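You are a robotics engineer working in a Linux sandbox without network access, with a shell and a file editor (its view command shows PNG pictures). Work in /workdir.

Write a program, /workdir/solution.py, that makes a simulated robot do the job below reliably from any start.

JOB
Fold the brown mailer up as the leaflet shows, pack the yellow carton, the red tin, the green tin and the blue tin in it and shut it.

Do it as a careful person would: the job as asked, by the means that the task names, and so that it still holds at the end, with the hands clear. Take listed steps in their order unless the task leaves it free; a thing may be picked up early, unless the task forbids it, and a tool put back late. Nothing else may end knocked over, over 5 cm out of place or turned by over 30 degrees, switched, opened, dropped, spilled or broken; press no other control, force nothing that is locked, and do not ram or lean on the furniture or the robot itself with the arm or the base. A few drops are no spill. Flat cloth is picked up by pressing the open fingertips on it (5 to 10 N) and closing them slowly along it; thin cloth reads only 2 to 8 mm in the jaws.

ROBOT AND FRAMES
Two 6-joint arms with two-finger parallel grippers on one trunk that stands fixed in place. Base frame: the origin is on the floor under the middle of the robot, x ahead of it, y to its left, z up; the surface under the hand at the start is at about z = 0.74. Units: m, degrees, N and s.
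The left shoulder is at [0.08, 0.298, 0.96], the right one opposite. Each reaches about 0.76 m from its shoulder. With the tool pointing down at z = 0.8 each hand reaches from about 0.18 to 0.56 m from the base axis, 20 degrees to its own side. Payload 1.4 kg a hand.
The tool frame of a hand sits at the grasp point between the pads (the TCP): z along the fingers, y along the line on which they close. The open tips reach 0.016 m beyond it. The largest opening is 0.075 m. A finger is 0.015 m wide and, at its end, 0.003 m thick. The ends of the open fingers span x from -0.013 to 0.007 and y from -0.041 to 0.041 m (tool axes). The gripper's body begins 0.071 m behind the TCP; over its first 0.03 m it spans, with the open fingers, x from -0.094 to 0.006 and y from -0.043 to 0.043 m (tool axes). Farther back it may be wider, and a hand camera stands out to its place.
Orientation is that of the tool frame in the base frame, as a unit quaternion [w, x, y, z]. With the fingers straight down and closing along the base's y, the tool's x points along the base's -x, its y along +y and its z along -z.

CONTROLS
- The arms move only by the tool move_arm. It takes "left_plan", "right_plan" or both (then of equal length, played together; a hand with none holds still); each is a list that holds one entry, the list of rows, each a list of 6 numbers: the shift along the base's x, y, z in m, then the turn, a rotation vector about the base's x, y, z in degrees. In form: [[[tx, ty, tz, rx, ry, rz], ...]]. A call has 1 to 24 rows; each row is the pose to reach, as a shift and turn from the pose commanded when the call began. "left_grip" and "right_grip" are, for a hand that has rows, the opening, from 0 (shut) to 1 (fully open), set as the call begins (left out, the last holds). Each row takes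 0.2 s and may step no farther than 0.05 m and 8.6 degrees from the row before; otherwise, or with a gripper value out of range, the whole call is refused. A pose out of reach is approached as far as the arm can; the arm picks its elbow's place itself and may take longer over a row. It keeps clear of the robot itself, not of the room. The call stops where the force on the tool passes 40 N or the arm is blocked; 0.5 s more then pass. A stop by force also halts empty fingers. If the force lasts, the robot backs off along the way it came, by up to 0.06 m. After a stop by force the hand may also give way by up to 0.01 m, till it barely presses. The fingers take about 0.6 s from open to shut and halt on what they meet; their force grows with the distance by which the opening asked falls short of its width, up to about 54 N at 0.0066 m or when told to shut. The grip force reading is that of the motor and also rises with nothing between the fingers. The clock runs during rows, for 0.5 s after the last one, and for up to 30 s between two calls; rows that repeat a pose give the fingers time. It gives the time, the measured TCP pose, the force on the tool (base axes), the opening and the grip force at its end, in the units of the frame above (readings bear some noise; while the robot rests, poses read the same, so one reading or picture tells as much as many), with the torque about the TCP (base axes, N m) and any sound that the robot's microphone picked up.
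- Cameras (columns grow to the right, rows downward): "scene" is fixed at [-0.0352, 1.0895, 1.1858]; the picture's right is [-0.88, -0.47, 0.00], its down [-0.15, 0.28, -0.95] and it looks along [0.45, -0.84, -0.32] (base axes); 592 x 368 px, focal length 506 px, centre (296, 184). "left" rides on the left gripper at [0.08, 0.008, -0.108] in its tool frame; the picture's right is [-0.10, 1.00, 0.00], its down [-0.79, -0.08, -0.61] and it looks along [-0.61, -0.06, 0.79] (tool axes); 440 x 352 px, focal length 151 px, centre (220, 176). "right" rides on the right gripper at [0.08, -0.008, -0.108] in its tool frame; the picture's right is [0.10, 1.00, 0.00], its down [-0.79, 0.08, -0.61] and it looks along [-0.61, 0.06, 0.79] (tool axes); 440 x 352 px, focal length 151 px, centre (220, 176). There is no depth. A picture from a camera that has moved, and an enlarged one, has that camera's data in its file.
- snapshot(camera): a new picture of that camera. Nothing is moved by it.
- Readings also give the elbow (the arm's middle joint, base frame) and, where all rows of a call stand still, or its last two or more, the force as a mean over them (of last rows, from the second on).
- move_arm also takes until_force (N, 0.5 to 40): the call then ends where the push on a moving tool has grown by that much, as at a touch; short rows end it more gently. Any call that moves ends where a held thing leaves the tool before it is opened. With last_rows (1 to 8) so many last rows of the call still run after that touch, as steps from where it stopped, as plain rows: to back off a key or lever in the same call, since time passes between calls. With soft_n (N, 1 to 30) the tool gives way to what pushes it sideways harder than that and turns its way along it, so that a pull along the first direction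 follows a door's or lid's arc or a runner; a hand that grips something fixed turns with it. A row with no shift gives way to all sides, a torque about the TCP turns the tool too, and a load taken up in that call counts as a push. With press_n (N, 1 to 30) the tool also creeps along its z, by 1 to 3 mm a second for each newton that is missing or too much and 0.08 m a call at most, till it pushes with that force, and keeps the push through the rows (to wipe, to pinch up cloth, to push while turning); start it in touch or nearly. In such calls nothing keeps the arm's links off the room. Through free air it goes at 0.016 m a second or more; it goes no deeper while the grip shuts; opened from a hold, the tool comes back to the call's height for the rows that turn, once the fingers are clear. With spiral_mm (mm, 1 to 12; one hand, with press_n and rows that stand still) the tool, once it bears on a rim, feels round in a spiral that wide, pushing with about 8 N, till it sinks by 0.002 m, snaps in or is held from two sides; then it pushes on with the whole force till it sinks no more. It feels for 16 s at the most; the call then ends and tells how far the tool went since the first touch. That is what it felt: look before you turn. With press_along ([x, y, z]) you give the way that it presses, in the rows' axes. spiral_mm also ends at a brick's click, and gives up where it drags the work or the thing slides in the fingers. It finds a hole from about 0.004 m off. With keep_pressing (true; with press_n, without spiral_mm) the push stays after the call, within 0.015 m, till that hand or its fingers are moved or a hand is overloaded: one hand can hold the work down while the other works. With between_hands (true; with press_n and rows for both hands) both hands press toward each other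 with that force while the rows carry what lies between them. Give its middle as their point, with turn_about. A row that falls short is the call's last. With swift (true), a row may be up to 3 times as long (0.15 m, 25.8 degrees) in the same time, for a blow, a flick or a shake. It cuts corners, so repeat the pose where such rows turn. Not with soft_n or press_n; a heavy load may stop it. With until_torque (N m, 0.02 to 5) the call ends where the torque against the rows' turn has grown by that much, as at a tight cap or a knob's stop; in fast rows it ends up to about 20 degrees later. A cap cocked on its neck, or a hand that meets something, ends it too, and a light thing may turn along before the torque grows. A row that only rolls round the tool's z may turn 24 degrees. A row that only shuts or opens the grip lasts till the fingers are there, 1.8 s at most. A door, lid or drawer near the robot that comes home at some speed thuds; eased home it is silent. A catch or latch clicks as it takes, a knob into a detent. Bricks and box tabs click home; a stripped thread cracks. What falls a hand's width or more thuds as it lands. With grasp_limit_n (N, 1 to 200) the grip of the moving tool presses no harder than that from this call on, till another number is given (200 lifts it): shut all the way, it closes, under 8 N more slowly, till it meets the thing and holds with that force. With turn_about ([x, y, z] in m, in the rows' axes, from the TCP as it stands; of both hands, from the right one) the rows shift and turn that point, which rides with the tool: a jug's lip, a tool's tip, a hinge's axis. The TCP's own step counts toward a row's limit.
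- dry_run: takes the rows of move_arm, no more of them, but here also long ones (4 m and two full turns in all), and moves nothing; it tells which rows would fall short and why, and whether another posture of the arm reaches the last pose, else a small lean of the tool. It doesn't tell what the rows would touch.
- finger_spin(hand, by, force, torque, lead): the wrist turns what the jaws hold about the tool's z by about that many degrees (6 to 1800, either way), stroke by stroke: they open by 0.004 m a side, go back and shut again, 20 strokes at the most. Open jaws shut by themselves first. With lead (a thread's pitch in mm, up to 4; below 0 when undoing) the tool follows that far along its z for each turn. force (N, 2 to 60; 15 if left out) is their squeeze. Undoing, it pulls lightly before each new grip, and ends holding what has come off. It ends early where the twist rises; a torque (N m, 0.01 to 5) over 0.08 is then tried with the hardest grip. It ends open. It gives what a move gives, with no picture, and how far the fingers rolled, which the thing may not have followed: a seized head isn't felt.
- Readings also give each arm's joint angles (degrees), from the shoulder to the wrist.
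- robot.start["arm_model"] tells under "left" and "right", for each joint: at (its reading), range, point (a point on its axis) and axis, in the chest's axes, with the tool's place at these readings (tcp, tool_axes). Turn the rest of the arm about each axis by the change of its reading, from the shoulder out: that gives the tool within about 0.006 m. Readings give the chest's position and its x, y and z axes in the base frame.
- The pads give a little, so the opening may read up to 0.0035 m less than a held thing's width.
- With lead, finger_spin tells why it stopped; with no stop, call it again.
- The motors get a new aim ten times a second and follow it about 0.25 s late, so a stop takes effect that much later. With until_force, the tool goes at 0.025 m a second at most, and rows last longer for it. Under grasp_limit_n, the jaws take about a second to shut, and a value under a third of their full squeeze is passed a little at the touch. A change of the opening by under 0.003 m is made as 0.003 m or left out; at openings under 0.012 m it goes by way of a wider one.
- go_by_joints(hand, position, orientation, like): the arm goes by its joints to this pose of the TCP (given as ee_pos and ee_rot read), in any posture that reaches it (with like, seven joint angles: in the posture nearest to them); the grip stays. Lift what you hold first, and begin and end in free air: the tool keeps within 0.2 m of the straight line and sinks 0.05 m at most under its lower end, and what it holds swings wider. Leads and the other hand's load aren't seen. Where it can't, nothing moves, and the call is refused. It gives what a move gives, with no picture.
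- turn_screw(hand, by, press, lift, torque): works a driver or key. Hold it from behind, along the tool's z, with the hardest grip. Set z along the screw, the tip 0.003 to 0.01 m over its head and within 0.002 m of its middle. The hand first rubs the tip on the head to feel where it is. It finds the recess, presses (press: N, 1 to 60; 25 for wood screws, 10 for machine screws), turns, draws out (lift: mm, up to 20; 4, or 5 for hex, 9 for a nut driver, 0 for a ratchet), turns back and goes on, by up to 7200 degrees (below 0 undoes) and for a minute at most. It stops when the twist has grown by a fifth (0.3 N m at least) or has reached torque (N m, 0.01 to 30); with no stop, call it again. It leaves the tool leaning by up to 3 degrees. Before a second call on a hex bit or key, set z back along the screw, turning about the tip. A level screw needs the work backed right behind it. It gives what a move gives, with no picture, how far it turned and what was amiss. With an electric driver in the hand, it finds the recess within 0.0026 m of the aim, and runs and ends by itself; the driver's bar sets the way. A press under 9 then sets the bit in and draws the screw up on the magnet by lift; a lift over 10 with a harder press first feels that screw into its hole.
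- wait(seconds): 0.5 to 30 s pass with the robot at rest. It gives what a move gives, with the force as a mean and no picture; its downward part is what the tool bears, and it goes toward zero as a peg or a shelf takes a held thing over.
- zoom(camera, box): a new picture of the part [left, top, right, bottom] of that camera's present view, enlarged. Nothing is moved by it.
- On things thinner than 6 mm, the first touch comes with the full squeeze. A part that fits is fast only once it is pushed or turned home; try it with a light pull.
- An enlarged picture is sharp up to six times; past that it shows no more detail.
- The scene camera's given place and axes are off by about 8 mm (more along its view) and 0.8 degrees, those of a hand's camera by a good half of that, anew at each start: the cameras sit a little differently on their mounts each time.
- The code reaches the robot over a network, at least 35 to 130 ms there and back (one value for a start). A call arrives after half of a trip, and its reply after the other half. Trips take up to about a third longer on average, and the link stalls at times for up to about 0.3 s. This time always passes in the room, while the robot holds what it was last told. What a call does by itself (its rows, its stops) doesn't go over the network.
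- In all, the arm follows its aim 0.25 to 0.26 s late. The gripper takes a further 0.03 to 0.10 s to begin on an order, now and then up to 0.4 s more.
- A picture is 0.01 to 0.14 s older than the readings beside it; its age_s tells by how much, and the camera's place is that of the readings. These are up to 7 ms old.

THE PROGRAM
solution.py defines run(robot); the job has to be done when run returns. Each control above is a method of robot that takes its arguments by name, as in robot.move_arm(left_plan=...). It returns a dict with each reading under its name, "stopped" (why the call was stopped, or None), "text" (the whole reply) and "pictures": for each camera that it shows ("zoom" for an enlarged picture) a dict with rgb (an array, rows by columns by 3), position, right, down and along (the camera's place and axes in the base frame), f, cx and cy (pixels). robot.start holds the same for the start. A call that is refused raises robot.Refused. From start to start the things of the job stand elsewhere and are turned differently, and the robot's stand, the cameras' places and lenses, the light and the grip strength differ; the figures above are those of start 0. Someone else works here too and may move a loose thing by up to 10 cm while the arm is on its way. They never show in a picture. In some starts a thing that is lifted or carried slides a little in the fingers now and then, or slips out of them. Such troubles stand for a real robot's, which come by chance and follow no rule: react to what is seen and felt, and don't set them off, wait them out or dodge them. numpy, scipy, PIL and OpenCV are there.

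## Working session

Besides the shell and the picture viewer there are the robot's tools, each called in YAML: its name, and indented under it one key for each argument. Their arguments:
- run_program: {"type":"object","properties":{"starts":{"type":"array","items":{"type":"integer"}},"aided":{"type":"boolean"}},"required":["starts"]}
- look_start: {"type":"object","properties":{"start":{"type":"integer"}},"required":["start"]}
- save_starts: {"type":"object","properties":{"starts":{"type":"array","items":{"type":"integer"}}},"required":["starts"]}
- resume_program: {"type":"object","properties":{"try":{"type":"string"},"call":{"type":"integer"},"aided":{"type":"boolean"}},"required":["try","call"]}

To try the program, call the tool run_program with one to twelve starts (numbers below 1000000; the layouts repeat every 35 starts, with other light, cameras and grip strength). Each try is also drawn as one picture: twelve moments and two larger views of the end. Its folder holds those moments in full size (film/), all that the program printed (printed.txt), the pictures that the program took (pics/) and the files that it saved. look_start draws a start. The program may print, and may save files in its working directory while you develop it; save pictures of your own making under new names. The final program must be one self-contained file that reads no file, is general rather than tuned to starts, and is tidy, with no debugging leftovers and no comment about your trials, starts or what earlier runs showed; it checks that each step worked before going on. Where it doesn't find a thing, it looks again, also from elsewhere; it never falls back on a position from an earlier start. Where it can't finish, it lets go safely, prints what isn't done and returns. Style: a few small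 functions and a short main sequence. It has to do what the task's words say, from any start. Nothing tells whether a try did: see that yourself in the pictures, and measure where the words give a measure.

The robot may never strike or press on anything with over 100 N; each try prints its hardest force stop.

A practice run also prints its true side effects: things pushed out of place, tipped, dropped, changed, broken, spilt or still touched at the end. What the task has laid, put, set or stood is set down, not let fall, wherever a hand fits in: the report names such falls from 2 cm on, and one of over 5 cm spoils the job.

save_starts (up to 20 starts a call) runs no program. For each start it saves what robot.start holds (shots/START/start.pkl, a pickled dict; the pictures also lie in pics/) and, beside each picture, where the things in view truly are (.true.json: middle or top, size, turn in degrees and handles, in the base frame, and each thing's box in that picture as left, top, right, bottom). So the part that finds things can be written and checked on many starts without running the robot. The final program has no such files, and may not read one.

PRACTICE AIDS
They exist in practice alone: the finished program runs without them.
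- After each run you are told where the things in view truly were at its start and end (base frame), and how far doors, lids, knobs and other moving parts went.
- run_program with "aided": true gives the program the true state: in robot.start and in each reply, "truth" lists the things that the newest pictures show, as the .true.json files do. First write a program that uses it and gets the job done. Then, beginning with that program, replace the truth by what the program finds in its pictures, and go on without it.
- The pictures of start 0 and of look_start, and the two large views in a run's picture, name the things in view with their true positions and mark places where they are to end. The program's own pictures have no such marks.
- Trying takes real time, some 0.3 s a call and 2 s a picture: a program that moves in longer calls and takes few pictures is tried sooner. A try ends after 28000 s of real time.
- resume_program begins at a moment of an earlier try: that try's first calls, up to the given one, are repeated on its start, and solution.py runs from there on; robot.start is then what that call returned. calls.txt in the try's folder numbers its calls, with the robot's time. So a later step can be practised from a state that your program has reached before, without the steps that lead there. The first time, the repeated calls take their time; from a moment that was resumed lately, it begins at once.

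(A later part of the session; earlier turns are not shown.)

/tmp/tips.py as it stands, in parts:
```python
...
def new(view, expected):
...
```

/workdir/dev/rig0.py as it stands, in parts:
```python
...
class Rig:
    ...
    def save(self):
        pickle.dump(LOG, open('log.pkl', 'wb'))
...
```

```bash
cd /workdir; cat src/86_steps.py src/88_main.py src/70_strokes.py
```

```text
# ---------------------------------------------------------------- the steps of the leaflet

class Fold:
    """One step: the hands and strokes that can do it, the other hand's hold, and the crease angles that it leaves.

    It has worked where the first of these creases stands within the span. A step that serves another is due whenever that one is.
    """

    def __init__(self, what, hands, ways, play, hold, leaves, span, serves=None):
        self.what, self.hands, self.ways, self.play, self.hold = what, hands, ways, play, hold
        self.leaves, self.span, self.serves = leaves, span, serves

    def angle(self, mailer):
        return mailer.angles[next(iter(self.leaves))]

    def stands(self, cell):
        return self.span[0] <= self.angle(cell.mailer) <= self.span[1]

    def due(self, cell):
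        return self.serves.due(cell) if self.serves else not self.stands(cell)

    def plan(self, cell):
        """The best stroke with its hold, and their score; None where there is no way."""
        strokes, plans = [stroke for name in self.hands for stroke in self.ways(cell, cell.arms[name])], []
        for stroke in sorted(strokes, key=lambda stroke: -stroke.score):
            if self.hold is None:
                return stroke.score, stroke, None
            if not plans or stroke.score + 6 > max(plan[0] for plan in plans):
                plans += [(stroke.score + hold.score, stroke, hold)
                          for hold in self.hold.ways(cell, cell.other(stroke.arm), stroke.shapes, stroke.balls())]
        return max(plans, key=lambda plan: plan[0], default=None)

    def do(self, cell, stroke, hold):
        """Play the stroke, clear the hands away, and look at what came of it. Tells whether it has worked."""
        busy, played = (hold or stroke).arm, False
        cell.park(cell.other(busy))
        try:
            if hold:
                self.hold.take(cell, hold)
                busy = stroke.arm
            self.play(cell, stroke)
            played = True
        except Failed:
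            withdraw(cell, busy)
        if hold and busy is stroke.arm:
            self.hold.leave(cell, hold.arm)
        was, leaves = cell.mailer.angles, {name: a for name, a in self.leaves.items() if name not in cell.locked}
        spans = {name: (was[name] - 12, was[name] + 40) for name in HINGES if name in cell.loose and 'wing' in name}
        spans |= {name: (min(a, was[name]) - 12, max(a, was[name]) + 12) for name, a in leaves.items()}
        cell.mailer = cell.mailer.folded(leaves if played else {})
        cell.inspect(spans)
        return played and self.stands(cell)


class Pry(Fold):
    """A step that only has to get a panel's edge off the table, by whichever crease."""

    def __init__(self, name, width, alongs, roll, force, rest, least):
        super().__init__('pry up the ' + name, SIDE, partial(pry_ways, name=name, width=width, alongs=alongs, best=roll),
                         partial(pry_up, force=force), None, {name: rest}, (least, 360))

    def angle(self, mailer):
        return sum(mailer.angles[name] for name in lineage(*self.leaves))


class Raise(Fold):
    """A step that has to leave a side half up, and its upper part bent over."""

    def __init__(self, side):
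        super().__init__(f'raise the {side} side', [side], side_raise_ways, raise_side,
                         Press((0, -0.02, 0.02), SIDE[side] * np.array([-0.03, -0.06, 0])), side_angles(side, 50, 50, 24), (35, 100))

    def angle(self, mailer):
        outer, top, inner = (mailer.angles[name] for name in self.leaves)
        return min(outer, top + inner - 10)


class Latch(Fold):
    """A step that rolls a side over till its tabs are heard to click, which fixes its ears and the end walls too."""

    def __init__(self, side, hold):
        leaves = dict.fromkeys([side + part for part in (' outer', ' top', ' inner', ' front ear', ' back ear')] + ['front', 'back'], 90)
        super().__init__(f'roll over the {side} side', [side], side_roll_ways, roll_side, hold, leaves, (80, 100))

    def due(self, cell):
        return not cell.locked.issuperset(self.leaves)

    def do(self, cell, stroke, hold):
        if not super().do(cell, stroke, hold) or cell.clicks < 2:
            return False
        cell.mailer, cell.clicks = cell.mailer.folded(self.leaves), 0
        cell.locked |= set(self.leaves)
        cell.loose -= cell.locked
        return True


def ear(side, end, far=155, serves=None):
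    """An ear has to stand square: farther out it would jam the side wall as that comes up."""
    return Fold(f'turn in the {side} {end} ear', [side], partial(ear_ways, end=end, far=far), partial(sweep, free=2, back=4, lag=0.01),
                Press((0, -0.02, 0.02), SIDE[side] * np.array([0, -0.03, -0.06])), {f'{side} {end} ear': 90, end: 84}, (62, 120), serves)


def straight_wing(side):
    name = side + ' wing'
    return Fold(f'straighten the {name}', [side], partial(flap_ways, name=name, points={(0.205, 0.127): 0}, far={name: -24}, rest={name: -2}),
                turn_flap, Press((0, -0.02, 0.02), SIDE[side] * np.array([-0.06, -0.03, -0.15])), {name: -2}, (-20, 10))


def wing(side):
    return Fold(f'fold the {side} wing', [side], wing_ways, partial(squeeze_flap, back=4), Pinch(), {side + ' wing': 93}, (84, 112))


END_WALLS = [
    Pry('right wing', 0.0568, near(0.017, 0.012, 1, 2), 42, 21, 17, 9),
    Pry('front', 0.0646, {-0.05: 0, 0.05: 0, -0.075: 2, 0.075: 2}, 50, 27, 26, 10),
    Fold('fold up the front wall', SIDE, front_wall_ways, partial(sweep, free=2, back=5, most=1.3, way=Z, seconds=25),
         Press((0.04, 0.055), (0, -0.04, 0.04)), {'front': 87, 'left front ear': -20, 'right front ear': -20}, (81, 105)),
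    Fold('lift the lid', ['right'], lid_lift_ways, partial(sweep, free=3, back=2, way=Z),
         Press((0, -0.015), (0.03, 0.06, 0)), {'back': 50, 'lid': 4, 'right wing': 25}, (36, 105)),
    Fold('fold up the back wall', ['right'], back_wall_ways, partial(sweep, free=2, back=5, most=1.3, seconds=25),
         Press((0, 0.02, -0.02), (0.19, 0.205)), {'back': 88, 'right wing': 20, 'left wing': 0, 'left back ear': -17, 'right back ear': -17}, (81, 105)),
    straight_wing('right')]
RAISING = {side: Raise(side) for side in SIDE}
SIDE_WALLS = [
    *[Pry(side + ' inner', 0.0643, {0: 0, -0.008: 1}, 42, 24, 18, 7) for side in SIDE],
    *[ear(side, end) for side in SIDE for end in ('back', 'front')], *map(straight_wing, SIDE),
    Fold('draw the end walls upright', ['right'], upright_ways, draw_upright, None, {'front': 88, 'back': 88}, (80, 105), RAISING['left']),
    RAISING['left'], Latch('left', RAISING['left'].hold),
    *[ear('right', end, 148, RAISING['right']) for end in ('back', 'front')],
    RAISING['right'], Latch('right', Pinch())]
FLAPS = [
    Fold('fold the tuck', SIDE, partial(flap_ways, name='tuck', points={(0.278, 0.06): 0, (0.278, 0.04): 1, (0.278, 0.02): 2},
                                        far={'tuck': 105, 'lid': -40}, rest={'tuck': 62, 'lid': 8}), turn_flap,
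         Pinch(), {'tuck': 62, 'lid': -3}, (48, 115)),
    Fold('crimp the tuck', SIDE, crimp_ways, partial(squeeze_flap, back=6), None, {'tuck': 82, 'lid': 4}, (72, 115)),
    wing('left'), wing('right')]
LID = [Fold('shut the lid', SIDE, shut_ways, shut_lid, None, {'lid': 90, 'tuck': 90}, (84, 100))]


# ---------------------------------------------------------------- the job

def places(xs, ys, yaws):
    """Places for the mailer, the best first; the arguments are families of values with costs."""
    return [on_table(x, y, yaw) for x, y, yaw, _ in sorted(choices(xs, ys, yaws), key=lambda mix: mix[-1])]


def next_stop(cell, goal):
    """Where the mailer can slide to on its way to the goal: the goal itself, a place short of the leaflet, or None."""
    def free(start, end):
        room = [cell.room_at(shape.rim()).min() for shape in cell.mailer.at(start).slid(end, 9)]
        return min(room) > min(room[0] - 0.004, 0.012) and room[-1] > 0.012 and cell.borne(end[:3, 3], 0.07)

    here, way = cell.mailer.place, offset(cell.mailer.place, goal)
    shares = sorted(itertools.product((1, 0.6, 0.3, 0), (1, 1.4), (1, 0.5, 0)), key=lambda share: np.abs(np.subtract(share, 1)).sum())
    stops = (shifted(here, way * [x, y, 0, 0, 0, yaw]) for x, y, yaw in shares)
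    return next((stop for stop in stops if free(stop, goal) and free(here, stop)), None) if free(goal, goal) else None


def rehearse(cell, folds, place):
    """How many of these folds could be done in turn with the mailer at this place and the goods out of the way."""
    stage = copy.copy(cell)
    stage.mailer, stage.items, stage.variety = cell.mailer.at(place), {}, 0
    for count, fold in enumerate(folds):
        if fold.due(stage):
            if fold.plan(stage) is None:
                return count
            stage.mailer = stage.mailer.folded(fold.leaves)
    return len(folds)


def choose_place(cell, folds, candidates):
    """The number of the first place at which all of these folds can be done, or else the most of them."""
    counts = {}
    for number, place in enumerate(candidates):
        if next_stop(cell, place) is not None:
            counts[number] = rehearse(cell, folds, place)
            if counts[number] == len(folds) or len(counts) > 8 and any(counts.values()):
                break
    if not any(counts.values()):
        raise Failed(f'there is no room to {folds[0].what}')
    return max(counts, key=counts.get)


def bring(cell, goal):
    """Slide the mailer to a place, with the goods out of its way."""
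    for _ in range(6):
        stop = next_stop(cell, goal)
        if stop is not None and clear_away(cell, cell.mailer.slid(stop, 7) + [cell.mailer.at(goal)]):
            cell.inspect()
        if stop is None or within(cell.mailer.place, goal, 0.012, 3):
            return
        ways, play = (pull_ways, pull) if cell.mailer.angles['left outer'] > 80 else (drag_ways, drag)
        paths = (cell.mailer.slid(blend(cell.mailer.place, stop, share), 7) for share in (1, 0.6, 0.3))
        strokes = next(filter(None, (ways(cell, shapes) for shapes in paths)), None)
        if strokes is None:
            return
        try:
            play(cell, strokes)
            cell.mailer = strokes[0].shapes[-1]
        except Failed:
            back_off(cell)
        cell.inspect()


def attempt(cell, fold, place, plan):
    """Try a fold once, by this plan or else after bringing the mailer to this place. Tells whether it has worked."""
    try:
        if not plan:
            bring(cell, place)
            plan = fold.plan(cell)
        return bool(plan) and fold.do(cell, *plan[1:])
    except Failed:
        back_off(cell)
        cell.inspect()
        return False


def work(cell, folds, candidates):
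    """Do these folds in turn, moving the mailer where it leaves no room; after a failure, go over them anew in other ways."""
    number, place, failures, untried = 0, None, [0] * len(folds), [list(candidates) for _ in folds]
    while number < len(folds):
        fold, cell.variety = folds[number], min(3 * failures[number], 9)
        if fold.due(cell):
            stay = place is not None and within(cell.mailer.place, place, 0.03, 10) and failures[number] not in (4, 6)
            plan = stay and fold.plan(cell)
            if not plan:
                place = untried[number].pop(choose_place(cell, folds[number:], untried[number]))
            if not attempt(cell, fold, place, plan):
                failures[number] += 1
                if failures[number] > 7:
                    raise Failed(f'the hands did not manage to {fold.what}')
                number = -1
        number += 1
    cell.variety = 0


def find_things(cell):
    calibrate(cell)
    locate(cell, GOODS)
    cell.inspect()


def fold_walls(cell):
    work(cell, END_WALLS, places({0.39: 0, 0.41: 1, 0.37: 1, 0.355: 3}, {-0.1: 0, -0.06: 0.6, -0.14: 0.5, -0.18: 2}, {-42: 0, -50: 0.7, -36: 1.2}))
    work(cell, SIDE_WALLS, places({0.39: 0, 0.405: 1.5, 0.375: 1.4, 0.35: 3}, near(-0.07, 0.04, 3, 0.5), {1: 0, 8: 1.5, -7: 2, 16: 4}))


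def pack(cell):
    missing = list(GOODS)
    for _ in range(3):
        for name in missing:
            move_item(cell, name, spots_inside(cell, name), partial(inside, cell.mailer))
        missing = not_packed(cell)
        if not missing:
            cell.items = {}
            return cell.inspect()
        locate(cell, missing)
    raise Failed(f'the {missing[0]} does not stay in the box')


def shut(cell):
    work(cell, FLAPS, places(near(0.36, 0.02, 2, 1), near(-0.07, 0.04, 2, 0.5), near(0, 12, 1, 1.5)) + [cell.mailer.place])
    work(cell, LID, places(near(0.36, 0.02, 2, 1), {-0.03: 0, -0.07: 0.5, -0.11: 2}, {-40: 0, -50: 0.7, -30: 1.2}))


def let_be(cell):
    """Let go of everything, and bring the hands clear as far as may be."""
    try:
        back_off(cell)
        for arm in cell.arms.values():
            cell.park(arm)
    except Failed:
        print('The hands could not be brought clear.')


JOB = {'finding the things': find_things, 'folding the mailer': fold_walls, 'packing it': pack, 'shutting it': shut}


def run(robot):
    cell, left = Cell(robot), list(JOB)
    try:
        for step in JOB.values():
            step(cell)
            left.pop(0)
    except (Failed, robot.Refused) as why:
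        print(f'Stopped, as {why}. Not done: {", ".join(left)}.')
        if cell.mailer is not None:
            let_be(cell)


# ---------------------------------------------------------------- planning strokes

def touch(R, point, normal, tip=TIP):
    """Tool poses that lay the fingertips on a surface at this point; the normal points to the fingers' side."""
    return pose(point + (np.abs(normal @ R) @ TIP_HALF)[..., None] * normal - R @ tip, R)


def choices(*families):
    """Every mix of some families of values, with its cost; a family maps values to costs."""
    for mix in itertools.product(*[family.items() for family in families]):
        yield *[value for value, _ in mix], sum(cost for _, cost in mix)


def near(best, step, count, cost):
    """A family of values round the best one, which cost more with each step."""
    return {best + i * step: abs(i) * cost for i in range(-count, count + 1)}


class Stroke:
    """A way of one tool, with the shape that the mailer has at each of its poses."""

    def __init__(self, arm, tools, shapes, gaps, score):
        self.arm, self.tools, self.shapes, self.gaps, self.score = arm, tools, shapes, gaps, score
        self.place = shapes[0].place

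    def balls(self):
        balls = [coarse(self.arm.balls(q, gap)) for q, gap in zip(self.arm.joints_for(self.tools), self.gaps)]
        return [np.concatenate(part) for part in zip(*balls)]

    def follow(self, mailer):
        """Go along with a small shift of the mailer."""
        if not within(self.place, mailer.place, 0.01, 4):
            raise Failed('the mailer keeps moving')
        self.tools, self.place = mailer.place @ inv(self.place) @ self.tools, mailer.place


def rank(cell, arm, ways, shapes, gap=0, touched=(), ignored=(), beside=None, count=1, depth=0.03):
    """The best of these ways (pairs of cost and poses): within reach, with room all round, and cheap.

    The last `depth` of the fingers may meet the touched panels. beside holds balls to keep clear of.
    """
    if not ways:
        return []
    cost, tools = (np.array(column) for column in zip(*ways))
    joints, gap = arm.joints_for(tools), np.broadcast_to(gap, len(shapes))
    reach = joint_room(joints).min(1) - np.maximum(np.abs(np.diff(joints, axis=1)).max((1, 2), initial=0) - 90, 0)
    cost = cost + np.maximum(15 - reach, 0) * 0.5 + cell.random.uniform(0, cell.variety, len(cost))
    order, strokes = [i for i in np.argsort(cost, kind='stable') if reach[i] > 3], []
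    others = [name for name in PANELS if name not in touched and name not in ignored]
    for first in range(0, len(order), 40):
        keep = np.array(order[first:first + 40])
        if len(strokes) >= count and strokes[count - 1].score > 12 - cost[keep[0]]:
            break
        room = np.full(len(keep), 0.012)
        for step in np.argsort(np.arange(len(shapes)) % 3, kind='stable'):
            centres, radii = balls = arm.balls(joints[keep, step], gap[step])
            back = np.r_[np.tile(TIP[2] - FINGER[:, 2], 2), np.ones(len(radii) - 2 * len(FINGER))]
            gaps = [cell.fixed_gaps(balls), (centres[..., 2] - TABLE - radii)[:, back > 0.03].min(1) * 2,
                    (shapes[step].clearance(centres[:, back > depth], touched) - radii[back > depth]).min(1),
                    (shapes[step].clearance(centres, others) - radii).min(1)]
            if beside is not None:
                gaps.append((ball_gaps(coarse(balls), beside) - 0.014) / 2)
            room = np.min([room] + gaps, 0)
            keep, room = keep[room > 0], room[room > 0]
            if not len(keep):
                break
        strokes += [Stroke(arm, tools[i], shapes, gap, left * 1000 - cost[i]) for i, left in zip(keep, room)]
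        strokes.sort(key=lambda stroke: -stroke.score)
    return strokes[:count]


def chain(cell, arm, steps, shapes, **rules):
    """The best ways that take one of the poses of each step (pairs of cost and pose), with little change and room between them."""
    chains, totals, last = [[]], np.zeros(1), None
    for ways, shape in zip(steps, shapes):
        options = rank(cell, arm, [(cost, [tool]) for cost, tool in ways], [shape], count=len(ways), **rules)
        if not options:
            return []
        joints, scores = arm.joints_for(np.array([option.tools[0] for option in options])), [option.score for option in options]
        changes = np.zeros((len(joints), 1, 6)) if last is None else last - joints[:, None]
        table = totals + np.array(scores)[:, None] - np.abs(changes).max(-1) / 5 - 1000 * (np.abs(changes).max(-1) > 28)
        rows, best = np.arange(len(table))[:, None], np.argsort(-table, 1)[:, :3]
        centres, radii = arm.balls(joints[:, None] + changes[rows, best] / 2, 0)
        table = table[rows, best] - 1000 * (shape.clearance(centres[:, :, radii > 0.012]) < radii[radii > 0.012]).any(-1)
        chains = [chains[i] + [option] for i, option in zip(best[rows[:, 0], table.argmax(1)], options)]
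        totals, last = table.max(1), joints
    return [Stroke(arm, np.array([step.tools[0] for step in chains[i]]), shapes, chains[i][0].gaps.repeat(len(shapes)),
                   min(step.score for step in chains[i])) for i in np.argsort(-totals)[:3] if totals[i] > -500]


def flat_panels(shapes):
    return [name for name in PANELS if all(shape.frames[name][2, 2] > 0.995 for shape in shapes)]


def side_turn(arm, lean, pitch):
    """The hand leaning to its own side of the mailer, and pitched toward the robot, with the jaws across the side wall."""
    return rot(Y, -pitch) @ leaning(lean, arm.side * 90, 90 - 90 * arm.side)


def side_choices():
    return choices(near(0, 0.0125, 2, 1.5), {0: 0, 7: 1, 14: 2, 21: 3.5, 28: 5})


# ---------------------------------------------------------------- holding and sliding the mailer

def approach(cell, stroke, way=None):
    """Come to just short of a stroke's first pose, along the fingers or this way, and see that the mailer is still there."""
    arm, way = stroke.arm, -stroke.tools[0][:3, 2] if way is None else way
    stops = moved(stroke.tools[0], np.array([[0.012], [0.02], [0.03]]) * way)
    joints = arm.joints_for(stops)
    free = (joint_room(joints) > 0) & (cell.fixed_gaps(arm.balls(joints)) > 0)
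    cell.travel(arm, stops[free[1:].sum()], stroke.gaps[0])
    if not cell.other(arm).push.any() and not cell.look():
        raise Failed('the mailer is not where it was')
    stroke.follow(cell.mailer)
    cell.follow(arm, [moved(stroke.tools[0], 0.008 * way)], rest=1)
    cell.settle(arm)


def press_down(cell, arm, tool, force):
    """From just above, press the fingertips down at this pose. Returns how much higher they rest."""
    arm.push = -2 * Z
    cell.follow(arm, [moved(tool, -0.001 * Z)], pace=0.004, rest=1)
    arm.push = -7 * Z
    cell.follow(arm, [tool], rest=1)
    higher = arm.tip[2] - apply(tool, TIP)[2]
    for share in (0.6, 1):
        arm.push = -max(share * force, 7) * Z
        cell.follow(arm, [moved(tool, higher * Z)], rest=1)
    return higher


def let_go(cell, arm, way, gap=None):
    """Stop pushing, open to this gap, and draw the hand away."""
    arm.slacken()
    if gap is not None:
        cell.follow(arm, [arm.aim], grip=gap, rest=3, grasp_limit_n=200)
    cell.follow(arm, [arm.aim, moved(arm.aim, way)], pace=0.015)


def withdraw(cell, arm):
    let_go(cell, arm, -0.05 * arm.tool[:3, 2], min(arm.gap + 0.02, FULL_GAP) if arm.gap > 0.001 else None)


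class Press:
    """A hold with the open fingertips on the flat card, at some mix of these places; the first ones are the best."""

    def __init__(self, us, vs):
        self.spots = {(u, v): 100 * (abs(u - us[0]) + abs(v - vs[0])) for u in us for v in vs}

    def ways(self, cell, arm, shapes, beside):
        turns, flat = list(choices(near(0, 15, 12, 0), near(0, 12, 3, 1.5))), flat_panels(shapes)
        R, costs = np.array([rot(Z, spin) @ rot(Y, pitch) @ DOWN for spin, pitch, _ in turns]), np.array([cost for *_, cost in turns])
        place, back, holds = shapes[0].place, pose(-np.r_[np.zeros(len(shapes)), 0.04, 0.08][:, None] * Z), []
        for gap in (FULL_GAP, 0.045):
            ways = []
            for (u, v), extra in self.spots.items():
                tips = [u, v, 0] + np.array([1, -1])[:, None, None] * R[:, :, 1] * (gap / 2 + 0.002)
                borne = np.any([(PANELS[name].beyond(tips) < -0.005).all(0) for name in flat], 0) & cell.borne(apply(place, tips)).all(0)
                ways += [(cost + extra + 70 * (FULL_GAP - gap), place @ tool @ back)
                         for cost, tool in zip(costs[borne], touch(R[borne], np.array([u, v, CARD]), Z))]
            holds += rank(cell, arm, ways, shapes + shapes[:1] * 2, gap, flat, beside=beside, depth=0.02)
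        return holds

    def take(self, cell, hold):
        approach(cell, hold, Z)
        press_down(cell, hold.arm, hold.tools[0], 23)

    def leave(self, cell, arm):
        let_go(cell, arm, -0.08 * arm.tool[:3, 2])


class Pinch:
    """A hold with a finished side wall, or else the front wall, between the jaws."""

    def ways(self, cell, arm, shapes, beside=None):
        grips = [(cost, side_turn(arm, 0, pitch), (along, arm.side * 0.0998, 0.014)) for along, pitch, cost in side_choices()]
        grips += [(cost + 5, rot(X, -arm.side * tilt) @ rot(Z, spin) @ DOWN, (-0.0645, arm.side * along, 0.028 + abs(tilt) / 5000))
                  for along, tilt, spin, cost in choices(near(0.035, 0.015, 2, 0.5), near(10, 10, 4, 0.5), {90: 0, -90: 0})]
        shapes = shapes[:1] + shapes + shapes[-1:]
        places = np.array([shape.frames['back'] for shape in shapes]) @ inv(Mailer(np.eye(4), {'back': 90}).frames['back'])
        places = moved(places, np.r_[0.061, [0] * (len(shapes) - 2), 0.061][:, None] * Z)
        return rank(cell, arm, [(cost, places @ touch(R, np.array(point), Z)) for cost, R, point in grips], shapes, 0.026,
                    ignored=[arm.name + ' back ear'], beside=beside)

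    def take(self, cell, hold):
        approach(cell, hold, Z)
        arm, astride = hold.arm, hold.tools[1:2]
        cell.follow(arm, astride, rest=1)
        cell.settle(arm)
        cell.follow(arm, astride, grip=0, rest=4, grasp_limit_n=50)
        arm.push = -12 * Z
        cell.follow(arm, hold.tools[2:3], pace=0.003, rest=1)
        cell.mailer = cell.mailer.folded({'back': 90})
        cell.look()

    def leave(self, cell, arm):
        let_go(cell, arm, 0.075 * Z, 0.03)


class EarPress:
    """A hold with an open fingertip on top of each ear of a side: closing them draws both end walls upright."""

    def ways(self, cell, arm, shapes, beside=None):
        mailer, ears = shapes[0], [f'{arm.name} {end} ear' for end in ('front', 'back')]
        tops = apply(inv(mailer.place), [mailer.point(name, sign * 0.029, 0.034) for name, sign in zip(ears, (-1, 1))])
        spot, rises = [tops[:, 0].mean() / 2, tops[:, 1].mean(), tops[:, 2].max()], np.r_[np.zeros(len(shapes)), 0.04][:, None] * Z
        ways = [(cost, moved(mailer.place @ touch(rot(Z, spin) @ rot(Y, pitch) @ rot(X, roll) @ DOWN, np.array(spot), Z), rises))
                for spin, pitch, roll, cost in choices({90: 0, -90: 0}, near(0, 7, 3, 1.5), near(0, 3, 1, 3))]
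        return rank(cell, arm, ways, shapes + shapes[:1], FULL_GAP, ears, beside=beside, depth=0.02)

    def take(self, cell, hold):
        approach(cell, hold, Z)
        arm = hold.arm
        press_down(cell, arm, hold.tools[0], 12)
        for gap, force in ((0.058, 16), (0.042, 20)):
            arm.push = -force * Z
            cell.follow(arm, [moved(arm.aim, -0.002 * Z)], grip=gap, rest=5, grasp_limit_n=8)

    def leave(self, cell, arm):
        let_go(cell, arm, 0.04 * Z)
        cell.follow(arm, [arm.aim], grip=FULL_GAP, grasp_limit_n=200)


def drag_ways(cell, shapes):
    """A way for each hand to draw the blank through these shapes with its fingertips on a side panel."""
    strokes = []
    for arm in cell.arms.values():
        ways = [(cost, [shape.place @ touch(leaning(lean, toward, spin), np.array([u, v * arm.side, CARD]), Z) for shape in shapes])
                for u, v, lean, toward, spin, cost in choices(near(0, 0.04, 1, 2), near(0.135, 0.06, 1, 2), {0: 0, 15: 3},
                                                              near(0, 90, 2, 0), near(0, 30, 5, 0))]
        ways = [(cost, tools) for cost, tools in ways if cell.borne(np.array(tools)[:, :3, 3]).all()]
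        strokes += rank(cell, arm, ways, shapes, touched=flat_panels(shapes), beside=strokes[0].balls() if strokes else None, depth=0.02)
    return strokes * (len(strokes) == 2)


def drag(cell, strokes):
    cell.park(strokes[1].arm)
    for stroke in strokes:
        cell.travel(stroke.arm, moved(stroke.tools[0], 0.03 * Z), 0)
    for stroke in strokes:
        approach(cell, stroke, Z)
        stroke.tools = moved(stroke.tools, press_down(cell, stroke.arm, stroke.tools[0], 9) * Z)
    for stroke in strokes:
        way = unit(apply(stroke.tools[-1], TIP) - apply(stroke.tools[-3], TIP))
        stroke.arm.push, stroke.tools[-1] = -9 * Z + 3 * way, moved(stroke.tools[-1], 0.004 * way)
    for steps in ([1, 2], [3, 4], [5, 6], [6]):
        cell.follow_both({stroke.arm: stroke.tools[steps] for stroke in strokes})
        for stroke in strokes:
            cell.make_up(stroke.arm, [1, 1, 0, 1, 1, 1])
    for arm in cell.arms.values():
        arm.slacken()
    cell.follow_both({arm: [arm.aim, moved(arm.aim, 0.05 * Z)] for arm in cell.arms.values()}, pace=0.015)


def pull_ways(cell, shapes):
    """The best way for a hand to draw the box through these shapes by a wall."""
    return sorted([way for arm in cell.arms.values() for way in Pinch().ways(cell, arm, shapes[:1] + shapes)], key=lambda way: way.score)[-1:]


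def pull(cell, strokes):
    hold, = strokes
    cell.park(cell.other(hold.arm))
    Pinch().take(cell, hold)
    hold.arm.push = -3 * Z
    cell.follow(hold.arm, hold.tools[3:-1], rest=1)
    Pinch().leave(cell, hold.arm)
```

```bash
cd /workdir; for s in 20 21 22 23 24 25 26 27 29 30 31; do echo "$s: $(cat runs/102_start$s/printed.txt) calls $(wc -l < runs/102_start$s/calls.txt) $(tail -1 runs/102_start$s/calls.txt | cut -c1-60)"; done; ls runs/102_start20/pics | tail -30; head -30 runs/102_start28/calls.txt | cut -c1-200
```

```text
20:  calls 1346 1346 2447.4 s zoom
21:  calls 1194 1194 2215.2 s zoom
22:  calls 1225 1225 2243.1 s zoom
23:  calls 1294 1294 2269.1 s zoom
24:  calls 1269 1269 2226.6 s zoom
25:  calls 1241 1241 2240.1 s zoom
26:  calls 1798 1798 3175.0 s zoom
27:  calls 1246 1246 2212.9 s zoom
29:  calls 1270 1270 2312.8 s zoom
30:  calls 1331 1331 2395.8 s zoom
31:  calls 1252 1252 2214.5 s zoom
903_left.json
903_left.png
904_right.json
904_right.png
905_zoom.json
905_zoom.png
935_left.json
935_left.png
936_right.json
936_right.png
937_zoom.json
937_zoom.png
940_left.json
940_left.png
941_right.json
941_right.png
942_zoom.json
942_zoom.png
952_left.json
952_left.png
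953_right.json
953_right.png
954_zoom.json
954_zoom.png
996_left.json
996_left.png
997_right.json
997_right.png
998_zoom.json
998_zoom.png
1 6.3 s move_arm
2 11.6 s move_arm
3 11.7 s snapshot
4 13.9 s move_arm
5 14.0 s snapshot
6 16.5 s move_arm
7 16.6 s snapshot
8 19.6 s move_arm
9 19.8 s snapshot
10 22.6 s move_arm
11 22.7 s snapshot
12 27.1 s move_arm
13 27.2 s snapshot
14 30.3 s move_arm
15 30.5 s snapshot
16 34.3 s move_arm
17 34.4 s snapshot
18 37.7 s move_arm
19 37.8 s snapshot
20 42.4 s move_arm
21 42.5 s snapshot
22 45.2 s move_arm
23 45.3 s zoom
24 45.4 s zoom
25 47.3 s move_arm
26 47.4 s zoom
27 47.5 s zoom
28 53.0 s move_arm
29 55.3 s move_arm
30 57.7 s move_arm
```

```bash
cd /workdir; cat src/50_cell.py src/40_arm.py src/85_closing.py
```

```text
# ---------------------------------------------------------------- both arms in the room

class Cell:
    """The robot and what it knows of the table."""

    def __init__(self, robot):
        self.robot = robot
        self.arms = {name: Arm(name, robot.start) for name in SIDE}
        self.tints, self.scene = {}, None
        self.mailer, self.leaflet, self.table, self.items = None, None, (0, 1), {}
        self.loose, self.locked, self.clicks, self.variety = set(), set(), 0, 0
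        self.random = np.random.default_rng(0)

    def other(self, arm):
        return self.arms[OTHER[arm.name]]

    def borne(self, points, margin=0.01):
        return (points[..., 0] > self.table[0] + margin) & (points[..., 0] < self.table[1] - margin)

    def room_at(self, points):
        """Distance from the points to the robot's plate and post, the wall and the leaflet."""
        x, y, z = np.moveaxis(apply(inv(self.leaflet), points), -1, 0)
        face = (z * LEAFLET_LEAN - x * LEAFLET_HEIGHT) / np.hypot(LEAFLET_LEAN, LEAFLET_HEIGHT)
        return np.min([box_distance(points, (-0.08, -0.44, 0.8), (0.16, 0.44, 0.86)) - 0.02,
                       box_distance(points, (-0.08, -0.03, 0.8), (-0.01, 0.03, 2)) - 0.02, self.table[1] - points[..., 0],
                       np.max([face, -y, y - LEAFLET_WIDTH, z - LEAFLET_HEIGHT], 0) - 0.005], 0)

    def fixed_gaps(self, balls):
        """Least gap of each posture to the room and the goods."""
        centres, radii = balls
        gaps = self.room_at(centres)
        for item in self.items.values():
            gaps = np.minimum(gaps, item.distance(centres))
        return (gaps - radii).min(-1)

    def gaps(self, arm, q, gap=None):
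        """Least gap of each posture to anything, the table, the mailer and the other arm included."""
        centres, radii = balls = arm.balls(q, gap)
        other = self.other(arm)
        gaps = np.minimum(centres[..., 2] - TABLE, self.mailer.clearance(centres)) - radii
        return np.min([gaps.min(-1), self.fixed_gaps(balls), 2 * own_room(q),
                       ball_gaps(coarse(balls), coarse(other.balls(other.q))) - 0.01], 0)

    def play(self, postures, grip=None, **options):
        """Send each arm's postures as rows. Tells whether all of them ran."""
        arms = list(postures)
        rows = np.stack([arm.commands(postures[arm]) for arm in arms], 1)
        steps = in_steps([[arm.command for arm in arms], *rows], 0.048, 8.3)
        if grip is not None:
            options |= {arm.name + '_grip': min(grip / FULL_GAP, 1) for arm in arms}
        for part in np.split(steps, range(24, len(steps), 24)):
            plans = {arm.name + '_plan': [[offset(arm.command, row).tolist() for row in part[:, i]]] for i, arm in enumerate(arms)}
            reply = self.robot.move_arm(**plans, **options)
            self.clicks += str(reply.get('heard')).count('click')
            for arm in self.arms.values():
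                arm.read(reply)
            short = [arm for arm in self.arms.values() if reply['stopped'] or f'{arm.name} hand out of reach' in reply['text']]
            for arm, last in zip(arms, part[-1]):
                arm.command, arm.goal = last, postures[arm][-1]
            for arm in short:
                arm.command = arm.reading
                if arm in arms or not arm.push.any():
                    arm.slacken()
            for arm in short:
                if arm.push.any():
                    self.play({arm: np.array([arm.goal] * 2)})
            if any(word in (reply['stopped'] or '') for word in ('limit', 'blocked')):
                raise Failed('a hand bumped into something')
            if short:
                return False
        return True

    def follow_both(self, ways, pace=0.008, rest=0, **options):
        """Move tools through true poses on straight lines, by pace a row."""
        rows = in_steps([[arm.aim for arm in ways], *zip(*ways.values())], pace, min(pace * 800, 7))
        rows = np.concatenate([rows] + [rows[-1:]] * rest)
        return self.play({arm: arm.joints_for(rows[:, i]) for i, arm in enumerate(ways)}, **options)

    def follow(self, arm, tools, **options):
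        return self.follow_both({arm: tools}, **options)

    def make_up(self, arm, ways=1, most=1.0):
        """Lead the soft joints by what they stay behind their aim, in these ways. Returns how far that is (m)."""
        miss = offset(arm.tool, arm.aim) * ways
        arm.lead = arm.lead + arm.joints_for(shifted(arm.tool, miss)) - arm.q
        arm.lead = arm.lead / max(np.abs(arm.lead / MOST_LEAD).max() / most, 1)
        return np.linalg.norm(miss[:3])

    def settle(self, arm, within=0.001):
        for _ in range(3):
            if distance(arm.aim, arm.tool)[0] < within:
                break
            self.make_up(arm, most=0.6)
            self.follow(arm, [arm.aim], rest=1)

    def shove(self, arm, tools, most=1.0, lag=0.03, **options):
        """Follow poses against a springy load, which may hold the tool back by the lag at most."""
        for tool in tools:
            if not self.follow(arm, [tool], **options):
                self.follow(arm, [tool], **options)
            if self.make_up(arm, most=most) > lag:
                raise Failed('the card does not give way')

    def route(self, arm, goal, gap=None, room=0.02):
        """Postures that lead to the goal posture clear of everything, or None."""
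        start = arm.q
        near = np.minimum(self.gaps(arm, np.array([start, goal]), gap) - 0.002, room)

        def line(a, b):
            return np.linspace(a, b, int(np.abs(b - a).max() / 1.5) + 2)

        def free(a, b):
            q = line(a, b)
            need = np.min([near[i] + 0.001 * np.abs(q - end).max(1) for i, end in enumerate((start, goal))], 0)
            return all((self.gaps(arm, q[i::3], gap) >= np.minimum(need[i::3], room)).all() for i in range(min(3, len(q))))

        above = [arm.joints_for(moved(arm.tool_at(q), rise * Z)) for rise in (0.035, 0.07) for q in (start, goal)]
        corners = search_route(start, goal, free, above, self.random)
        return corners and np.vstack([line(a, b)[1:] for a, b in zip(corners, corners[1:])])

    def travel(self, arm, tool, grip=None):
        """Bring the tool to a true pose through free air."""
        goal = arm.joints_for(tool)
        for _ in range(3):
            joints = self.route(arm, goal, None if grip is None else max(grip, arm.gap))
            if joints is None:
                break
            arm.slacken()
            arrived = self.play({arm: np.vstack([joints[2::3], goal, goal])}, grip)
            if not within(arm.command, arm.reading, 0.008, 2.2):
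                arm.command = arm.reading
            elif arrived:
                return
        raise Failed(f'the {arm.name} hand finds no free way')

    def park(self, arm):
        """Bring a hand out of the other one's way."""
        if not within(arm.tool, arm.parked, 0.02, 5):
            self.travel(arm, arm.parked)

    def look_at(self, arm, points, eye):
        """Bring a hand's camera about to this place, with as many of these points in view as may be."""
        turns = self.random.uniform([-130, -45, -45], [130, 30, 45], (8000, 3))
        R, eyes = Rotation.from_euler('zyx', turns, degrees=True).as_matrix() @ DOWN, self.random.normal(eye, 0.035, (8000, 3))
        tools = pose(eyes - R @ arm.eye[:3, 3], R)
        joints, (right, down, ahead, _) = arm.joints_for(tools), np.moveaxis(inv(tools @ arm.eye) @ np.insert(points, 3, 1, 1).T, 1, 0)
        seen = (np.abs(right) < 1.3 * ahead) & (down > -1.05 * ahead) & (down < -0.12 * ahead)
        cost = 30 * np.linalg.norm(eyes - eye, axis=1) + 0.01 * np.linalg.norm(joints - arm.q, axis=1) - 10 * seen.mean(1)
        best = np.argsort(cost)[joint_room(joints)[np.argsort(cost)] > 8][:400]
        best = best[self.gaps(arm, joints[best]) > 0.03][:40]
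        if len(best):
            hidden = [(self.mailer.hits(eyes[i], points) < 0.95).any(1).mean() for i in best]
            self.travel(arm, tools[best[np.argmin(cost[best] + 10 * np.array(hidden))]])

    def scene_view(self):
        """An enlarged picture of the mailer from the scene camera."""
        box = self.scene.box_round(self.mailer.point('back', 0, 0, 0) + 0.05 * Z, 0.7)
        return View(self.robot.zoom(camera='scene', box=box)['pictures']['zoom'], self.tints['scene'], self.scene.camera, (0.3, 0.03))

    def look(self, spans=()):
        """Learn the mailer's place and loose creases anew, some of them within these spans. Tells whether it is all as it seems."""
        views = [self.view(arm) for arm in self.arms.values()] + [self.scene_view()]
        seen = fit_mailer(views, match_silhouette(views, self.mailer, dict(spans)), {name: 5 if name in spans else 3 for name in self.loose})
        if table_share(views, seen) > 0.06:
            return False
        self.mailer = seen
        for name, (arm, view) in itertools.product(self.items, zip(self.arms.values(), views)):
            item, miss = find_item(view, name)
            if miss < 0.007 and distance(item.place, self.items[name].place)[0] > 0.025:
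                self.spot(arm, view, name)
        return True

    def spot(self, arm, view, name):
        """Learn an item's place from a hand's view, enlarged round it. Tells whether it is there."""
        item, miss = find_item(view, name)
        if miss < 0.025:
            item, miss = find_item(self.view(arm, view.box_round(item.place[:3, 3] + 0.01 * Z, 0.18)), name)
        if miss < 0.0035:
            self.items[name] = item
        return miss < 0.0035

    def inspect(self, spans=()):
        """Look the mailer over from both sides; where it is not as expected, from other places too."""
        self.loose |= set(spans)
        for height in (0.3, 0.36, 0.26):
            for arm in sorted(self.arms.values(), key=lambda arm: -arm.tip[2]):
                self.look_at(arm, self.mailer.rim()[::25], self.mailer.place[:3, 3] + [0.04 * arm.side - 0.05, 0.28 * arm.side, height])
            if self.look(spans):
                return
            spans = {name: (-30, 120) for name in HINGES if name in self.loose}
        raise Failed('the mailer is not as it should be')

    def view(self, arm, box=None, doubt=(2, 0.3)):
        if box is None:
            picture = self.robot.snapshot(camera=arm.name)['pictures'][arm.name]
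        else:
            picture = self.robot.zoom(camera=arm.name, box=[int(b) for b in box])['pictures']['zoom']
        return View(picture, self.tints[arm.name], arm.camera, doubt)


def search_route(start, goal, free, hints, random):
    """Corners of a free way between two postures: two trees grow, to the hints and then at random, till they meet."""
    if free(start, goal):
        return [start, goal]
    trees = [[[start]], [[goal]]]
    for turn in range(600):
        grown, facing = trees[turn % 2], trees[1 - turn % 2]
        aim = start + random.random() * (goal - start) + random.normal(0, 1, 6) * [25, 25, 25, 25, 20, 30]
        aim = np.clip(aim - [0, 15, 0, 0, 0, 0], JOINT_RANGE[:, 0] + [5, 5, 8, 5, 20, 5], JOINT_RANGE[:, 1] - 5)
        branch = min(grown, key=lambda way: np.linalg.norm(way[-1] - aim))
        step = branch[-1] + (aim - branch[-1]) * min(1, random.choice([8, 25, 50]) / np.linalg.norm(aim - branch[-1]))
        if turn < len(hints) and joint_room(hints[turn]) > 3:
            branch, step = grown[-1], hints[turn]
        if not free(branch[-1], step):
            continue
        grown.append(branch + [step])
        meeting = min(facing, key=lambda way: np.linalg.norm(way[-1] - step))
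        if free(step, meeting[-1]):
            return shortened((grown[-1] + meeting[::-1])[::1 - 2 * (turn % 2)], free)
    return None


def shortened(corners, free):
    """The same way without needless corners, and with wide swings drawn in."""
    kept = [0]
    while kept[-1] < len(corners) - 1:
        kept.append(next(j for j in range(len(corners) - 1, kept[-1], -1) if j == kept[-1] + 1 or free(corners[kept[-1]], corners[j])))
    corners = [corners[i] for i in kept]
    for i in list(range(1, len(corners) - 1)) * 4:
        way = unit(corners[i + 1] - corners[i - 1])
        swing = corners[i] - corners[i - 1] - way * np.clip(way @ (corners[i] - corners[i - 1]), 0, way @ (corners[i + 1] - corners[i - 1]))
        tight = corners[i] - 0.6 * swing
        if np.linalg.norm(swing) > 20 and free(corners[i - 1], tight) and free(tight, corners[i + 1]):
            drawn = corners[i] - 0.35 * swing
            if free(corners[i - 1], drawn) and free(drawn, corners[i + 1]):
                corners[i] = drawn
    return corners


# ---------------------------------------------------------------- one arm: its true pose and the room it takes

TIP, TIP_HALF = np.array([-0.001, 0, 0.016]), np.array([0.008, 0.003, 0])
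FULL_GAP = 0.075
SOFTNESS = np.array([0.12, 0.14, 0.22, 2.6, 2.8, 2.5])  # degrees that a joint gives way for each N m
LEAST_ELBOW = 34  # a straighter arm strays from its way
MOST_LEAD = np.array([0.7, 0.8, 1.0, 4.5, 4.5, 3.0])


def finger_balls():
    """Balls (x, y, z, radius) that fill one finger, with its pad on y = 0."""
    balls = []
    for up, thick, wide in [(2, 4, 13), (6, 4, 17), (10, 4, 20), (15, 5, 25), (20, 5, 29), (26, 6, 34), (33, 8, 40),
                            (42, 12, 48), (53, 17, 60), (68, 22, 95)]:
        count = int(np.ceil((wide - thick) / max(thick, 5))) + 1
        balls += [(x, max(thick / 2 - 1, 0), 16 - up, thick / 2) for x in np.linspace(6 - thick / 2, 6 - wide + thick / 2, count)]
    return np.array(balls) / 1000


FINGER = finger_balls()
HAND = np.array([(x, y, -76, 14) for x in (-8, -32, -56, -80) for y in (-26, 0, 26)]
                + [(-44, 0, z, 31) for z in (-105, -135, -165)] + [(-80, 0, -100, 16), (90, 0, -120, 22)]
                + [(x, 0, -120, 11) for x in (0, 20, 40, 60)]) / 1000


def hand_balls(gap):
    finger = FINGER + [0, gap / 2, 0, 0]
    return np.vstack([finger, finger * [1, -1, 1, 1], HAND])


class Arm:
    """The motors' readings of an arm, and the corrections that turn them into its true pose."""

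    def __init__(self, name, start):
        self.name, self.side = name, SIDE[name]
        self.read(start)
        self.slacken()
        self.command = self.reading
        self.mount = inv(self.reading) @ stated_pose(start['pictures'][name])
        self.eye = self.mount
        self.errors = np.zeros(18)
        self.load = np.zeros((0, 4))

    def slacken(self):
        """Aim at where the arm is, with no push."""
        self.goal, self.lead, self.push, self.push_at = self.q, np.zeros(6), np.zeros(3), TIP

    def read(self, reply):
        w, x, y, z = reply[self.name + '_ee_rot']
        self.reading = pose(reply[self.name + '_ee_pos'], Rotation.from_quat([x, y, z, w]).as_matrix())
        self.q = inverse(self.side, self.reading)
        self.gap = reply[self.name + '_finger_gap']

    def ends(self, errors):
        """Corrections at the shoulder and at the hand."""
        shoulder = pose([0.06, 0.3 * self.side, 0.96])
        return shoulder @ small(errors[6:12]) @ inv(shoulder), small(errors[12:]) @ self.mount @ inv(self.eye)

    def tool_at(self, q, errors=None):
        errors = self.errors if errors is None else errors
        base, hand = self.ends(errors)
        return base @ forward(self.side, q + errors[:6])[0] @ hand

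    def joints_for(self, tools):
        base, hand = self.ends(self.errors)
        return inverse(self.side, inv(base) @ tools @ inv(hand)) - self.errors[:6]

    @property
    def tool(self):
        return self.tool_at(self.q)

    @property
    def aim(self):
        return self.tool_at(self.goal)

    @property
    def tip(self):
        return apply(self.tool, TIP)

    @property
    def camera(self):
        return self.tool @ self.eye

    @property
    def parked(self):
        return pose([0.27, 0.35 * self.side - 0.04, 0.98], rot(Z, -55 * self.side) @ DOWN)

    def parked_balls(self):
        return coarse(self.balls(self.joints_for(self.parked)))

    def commands(self, q):
        """Poses to ask for, so that the soft joints stand at q while the hand exerts its push."""
        points = forward(self.side, q[:, None] + np.eye(7, 6) * 0.01)[0] @ np.r_[self.push_at, 1]
        torques = (points[:, :6, :3] - points[:, 6:, :3]) @ self.push / np.radians(0.01)
        q = q + self.lead + SOFTNESS * torques
        return forward(self.side, q + np.maximum(LEAST_ELBOW - q[:, 2:3], 0) * [0, -0.49, 1, -0.51, 0, 0])[0]

    def balls(self, q, gap=None):
        """Centres and radii of balls that fill the hand and the arm at joint angles q."""
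        tools, joints = self.tool_at(q), forward(self.side, q + self.errors[:6])[1]
        hand = np.vstack([hand_balls(self.gap if gap is None else gap), self.load])
        centres = [hand[:, :3] @ np.swapaxes(tools[..., :3, :3], -1, -2) + tools[..., None, :3, 3]]
        radii = [hand[:, 3]]
        for i, (count, radius) in enumerate([(4, 0.042), (7, 0.037), (2, 0.035)]):
            share = np.linspace(0 if i else 0.3, 1, count, endpoint=False)[:, None]
            centres.append(joints[..., i, None, :] * (1 - share) + joints[..., i + 1, None, :] * share)
            radii.append([radius] * count)
        motor = unit(np.cross(joints[..., 3, :] - joints[..., 2, :], arm_plane(self.side, q[..., 0])[1]))
        centres.append((joints[..., 3, :] + 0.052 * motor)[..., None, :])
        return np.concatenate(centres, -2), np.concatenate(radii + [[0.038]])


def box_distance(points, low, high):
    return np.linalg.norm(np.maximum(np.maximum(np.array(low) - points, points - np.array(high)), 0), axis=-1)


def ball_gaps(first, second):
    """Least gap between each posture's balls and a second, fixed set of balls."""
    (centres, radii), (others, sizes) = first, second
    square = dot(centres, centres)[..., None] + dot(others, others) - 2 * centres @ others.T
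    return (np.sqrt(np.maximum(square, 0)) - sizes - radii[:, None]).min((-1, -2))


def coarse(balls):
    """The same balls without most of the small ones in the fingers."""
    centres, radii = balls
    keep = (radii > 0.005) | (np.arange(len(radii)) % 4 == 0)
    return centres[..., keep, :], np.maximum(radii[keep], 0.006)


# ---------------------------------------------------------------- shutting

def astride(R, point, toward, gap):
    """The pose with the tip of one pad at a point, and the other pad a gap away on this side of it."""
    return pose(point - R @ (TIP - np.sign(R[:, 1] @ toward) * gap / 2 * Y), R)


def wing_ways(cell, arm, bend=154, radius=0.037):
    """Ways to push a wing round with one finger, and to squeeze it toward the lid, which the other finger backs.

    At first the lid gives way under the push, and the finger has to go that much farther.
    """
    mailer, name = cell.mailer, arm.name + ' wing'
    rest, back = mailer.angles[name], -mailer.way('lid', Z)
    bends = np.r_[rest - 14, np.linspace(rest, 90, 4), 110, 128, 144, bend]
    shapes = [mailer.folded({name: max(a, rest)}) for a in bends]
    gives = np.interp(bends, [rest, rest + 30, 60, 100], [0, 0.01, 0.012, 0])
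    points = [mailer.folded({name: a}).point(name, -0.02, radius, -CARD / 2 - 0.003 * (a < 70)) - give * back for a, give in zip(bends, gives)]
    gaps = [0.05 if a <= 90 else (mailer.point('lid', 0, 0, -CARD / 2) - point) @ back + max(130 - a, 0) / 4000 for a, point in zip(bends, points)]
    ways = []
    for lean, toward, spin, cost in choices(near(65, 10, 2, 0.7), {90: 0, 82: 1.5, 98: 1.5, 74: 5}, {90: 0, -90: 0}):
        R = mailer.place[:3, :3] @ leaning(lean, arm.side * toward, spin)
        ways.append((cost, [astride(R, point, back, gap) for point, gap in zip(points, gaps)]))
    return rank(cell, arm, ways, shapes, gaps, [name, 'lid'], count=3, depth=0.075)


def squeeze_flap(cell, stroke, back):
    """Play a stroke that ends in a squeeze, stay there while the crease sets, and go some poses back."""
    approach(cell, stroke)
    arm, steps = stroke.arm, list(zip(stroke.tools, stroke.gaps))
    for tool, gap in steps[1:] + steps[-1:]:
        cell.shove(arm, [tool], 0.6, grip=gap, pace=0.005, rest=1)
    cell.robot.wait(seconds=8)
    for tool, gap in steps[::-1][1:back + 1]:
        cell.follow(arm, [tool], grip=gap)
    let_go(cell, arm, -0.04 * arm.tool[:3, 2])


def wedge(mailer, steps):
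    """The shapes with lid and tuck as they are and then at these angles, the front fingertip's places, and the ways to the rear one."""
    lid, tuck = mailer.angles['lid'], mailer.angles['tuck']
    steps = [(lid, tuck), (lid, tuck), (max(lid, 18), tuck + 8)] + [(max(a, lid), b) for a, b in steps]
    shapes = [mailer.folded({'lid': a, 'tuck': b}) for a, b in steps]
    on_tuck, on_lid = (np.array([shape.point(name, 0, out, -CARD / 2) for shape in shapes]) for name, out in (('tuck', 0.04), ('lid', 0.085)))
    chords = on_lid - on_tuck
    chords[:2] = chords[2] + 0.004 * unit(chords[2])
    return shapes, on_tuck, chords


def rank_wedge(cell, arm, shapes, on_tuck, chords, alongs, leans, depth):
    crease, gaps, ways = cell.mailer.way('lid', Y), np.linalg.norm(chords, axis=1), []
    for along, lean, spin, cost in choices(alongs, leans, {1: 0, -1: 0}):
        path = []
        for point, across, gap in zip(on_tuck, unit(chords), gaps):
            z = rot(across, -arm.side * lean) @ np.cross(crease, across)
            path.append(astride(axes(z, np.cross(spin * across, z)), point + arm.side * along * crease, across, gap))
        ways.append((cost, [moved(path[0], 0.02 * unit(np.cross(chords[0], crease)))] + path[1:]))
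    return rank(cell, arm, ways, shapes, gaps, ['lid', 'tuck', 'front', arm.name + ' wing'], count=3, depth=depth)


def crimp_ways(cell, arm):
    """Ways to take lid and tuck between the jaws and to squeeze them together, so that the tuck stays square by itself."""
    steps = [(20, 88), (20, 105), (16, 122), (12, 138)]
    return rank_wedge(cell, arm, *wedge(cell.mailer, steps), near(0.05, 0.012, 1, 1), near(60, 6, 4, 0.5), 0.075)


def shut_ways(cell, arm):
    """Ways to take lid and tuck between the jaws, to squeeze the tuck in, and to bring the lid down with the rear finger."""
    steps = [(20, 108), (40, 108), (60, 108), (71, 106), (73, 100), (77, 97), (84, 93), (89, 90)]
    shapes, on_tuck, chords = wedge(cell.mailer, steps)
    loose = [gap * cell.mailer.way('base', [cosd(slope), 0, sind(slope)]) for gap, slope in ((0.05, 16), (0.052, 0), (0.056, -6), (0.056, -8))]
    on_tuck[-4:], chords[-4:] = on_tuck[-4:] + chords[-4:] - loose, loose
    first = -3 if cell.mailer.angles['lid'] > 70 else 0
    return rank_wedge(cell, arm, shapes[first:], on_tuck[first:], chords[first:], near(0, 0.02, 2, 1), near(0, 12, 3, 1), 0.02)


def shut_lid(cell, stroke):
    approach(cell, stroke)
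    arm, tools = stroke.arm, stroke.tools
    for tool, gap in zip(tools[1:], stroke.gaps[1:]):
        cell.shove(arm, [tool], 0.6, grip=gap, pace=0.005, rest=1)
    rear = np.sign(tools[-1][:3, 1] @ cell.mailer.way('base', X)) * Y
    arm.lead, arm.push, arm.push_at = arm.lead / 2, -10 * Z, TIP + arm.gap / 2 * rear
    cell.follow(arm, tools[-1:], rest=2)
    cell.robot.wait(seconds=30)
    let_go(cell, arm, 0.06 * Z)
```

```bash
cd /workdir; python3 - <<'E'
from PIL import Image, ImageDraw
import glob
ss=[20,21,22,23,24,25,26,27,29,30,31]
W=Image.new('RGB',(4*400,3*260),'white')
for i,s in enumerate(ss):
    f=sorted(glob.glob(f'runs/102_start{s}/film/*.png'))[-1]
    im=Image.open(f).convert('RGB'); 
    w,h=im.size
    im=im.crop((int(w*.22),0,int(w*.78),int(h*.6))).resize((400,260),Image.LANCZOS)
    ImageDraw.Draw(im).text((4,4),str(s),fill='red')
    W.paste(im,(i%4*400,i//4*260))
W.save('/tmp/a.png')
E
ls runs/102_start21/pics | grep png | sed 's/_/ /' | sort -n | tail -75 | tr '\n' ' '
```

```text
969 left.png 970 zoom.png 973 left.png 974 zoom.png 990 left.png 991 zoom.png 995 left.png 996 zoom.png 1013 left.png 1014 zoom.png 1019 right.png 1020 zoom.png 1040 right.png 1041 zoom.png 1043 right.png 1046 left.png 1047 right.png 1048 zoom.png 1051 left.png 1052 right.png 1053 zoom.png 1059 left.png 1060 right.png 1061 zoom.png 1067 left.png 1068 right.png 1069 zoom.png 1072 left.png 1073 right.png 1074 zoom.png 1081 left.png 1082 right.png 1083 zoom.png 1103 left.png 1104 right.png 1105 zoom.png 1108 left.png 1109 right.png 1110 zoom.png 1130 left.png 1131 right.png 1132 zoom.png 1135 left.png 1136 right.png 1137 zoom.png 1146 left.png 1147 right.png 1148 zoom.png 1175 left.png 1176 right.png 1177 zoom.png 1180 left.png 1181 right.png 1182 zoom.png 1188 left.png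 1189 right.png 1190 zoom.png 1215 left.png 1216 right.png 1217 zoom.png 1220 left.png 1221 right.png 1222 zoom.png 1228 left.png 1229 right.png 1230 zoom.png 1236 left.png 1237 right.png 1238 zoom.png 1241 left.png 1242 right.png 1243 zoom.png 1261 left.png 1262 right.png 1263 zoom.png 
```

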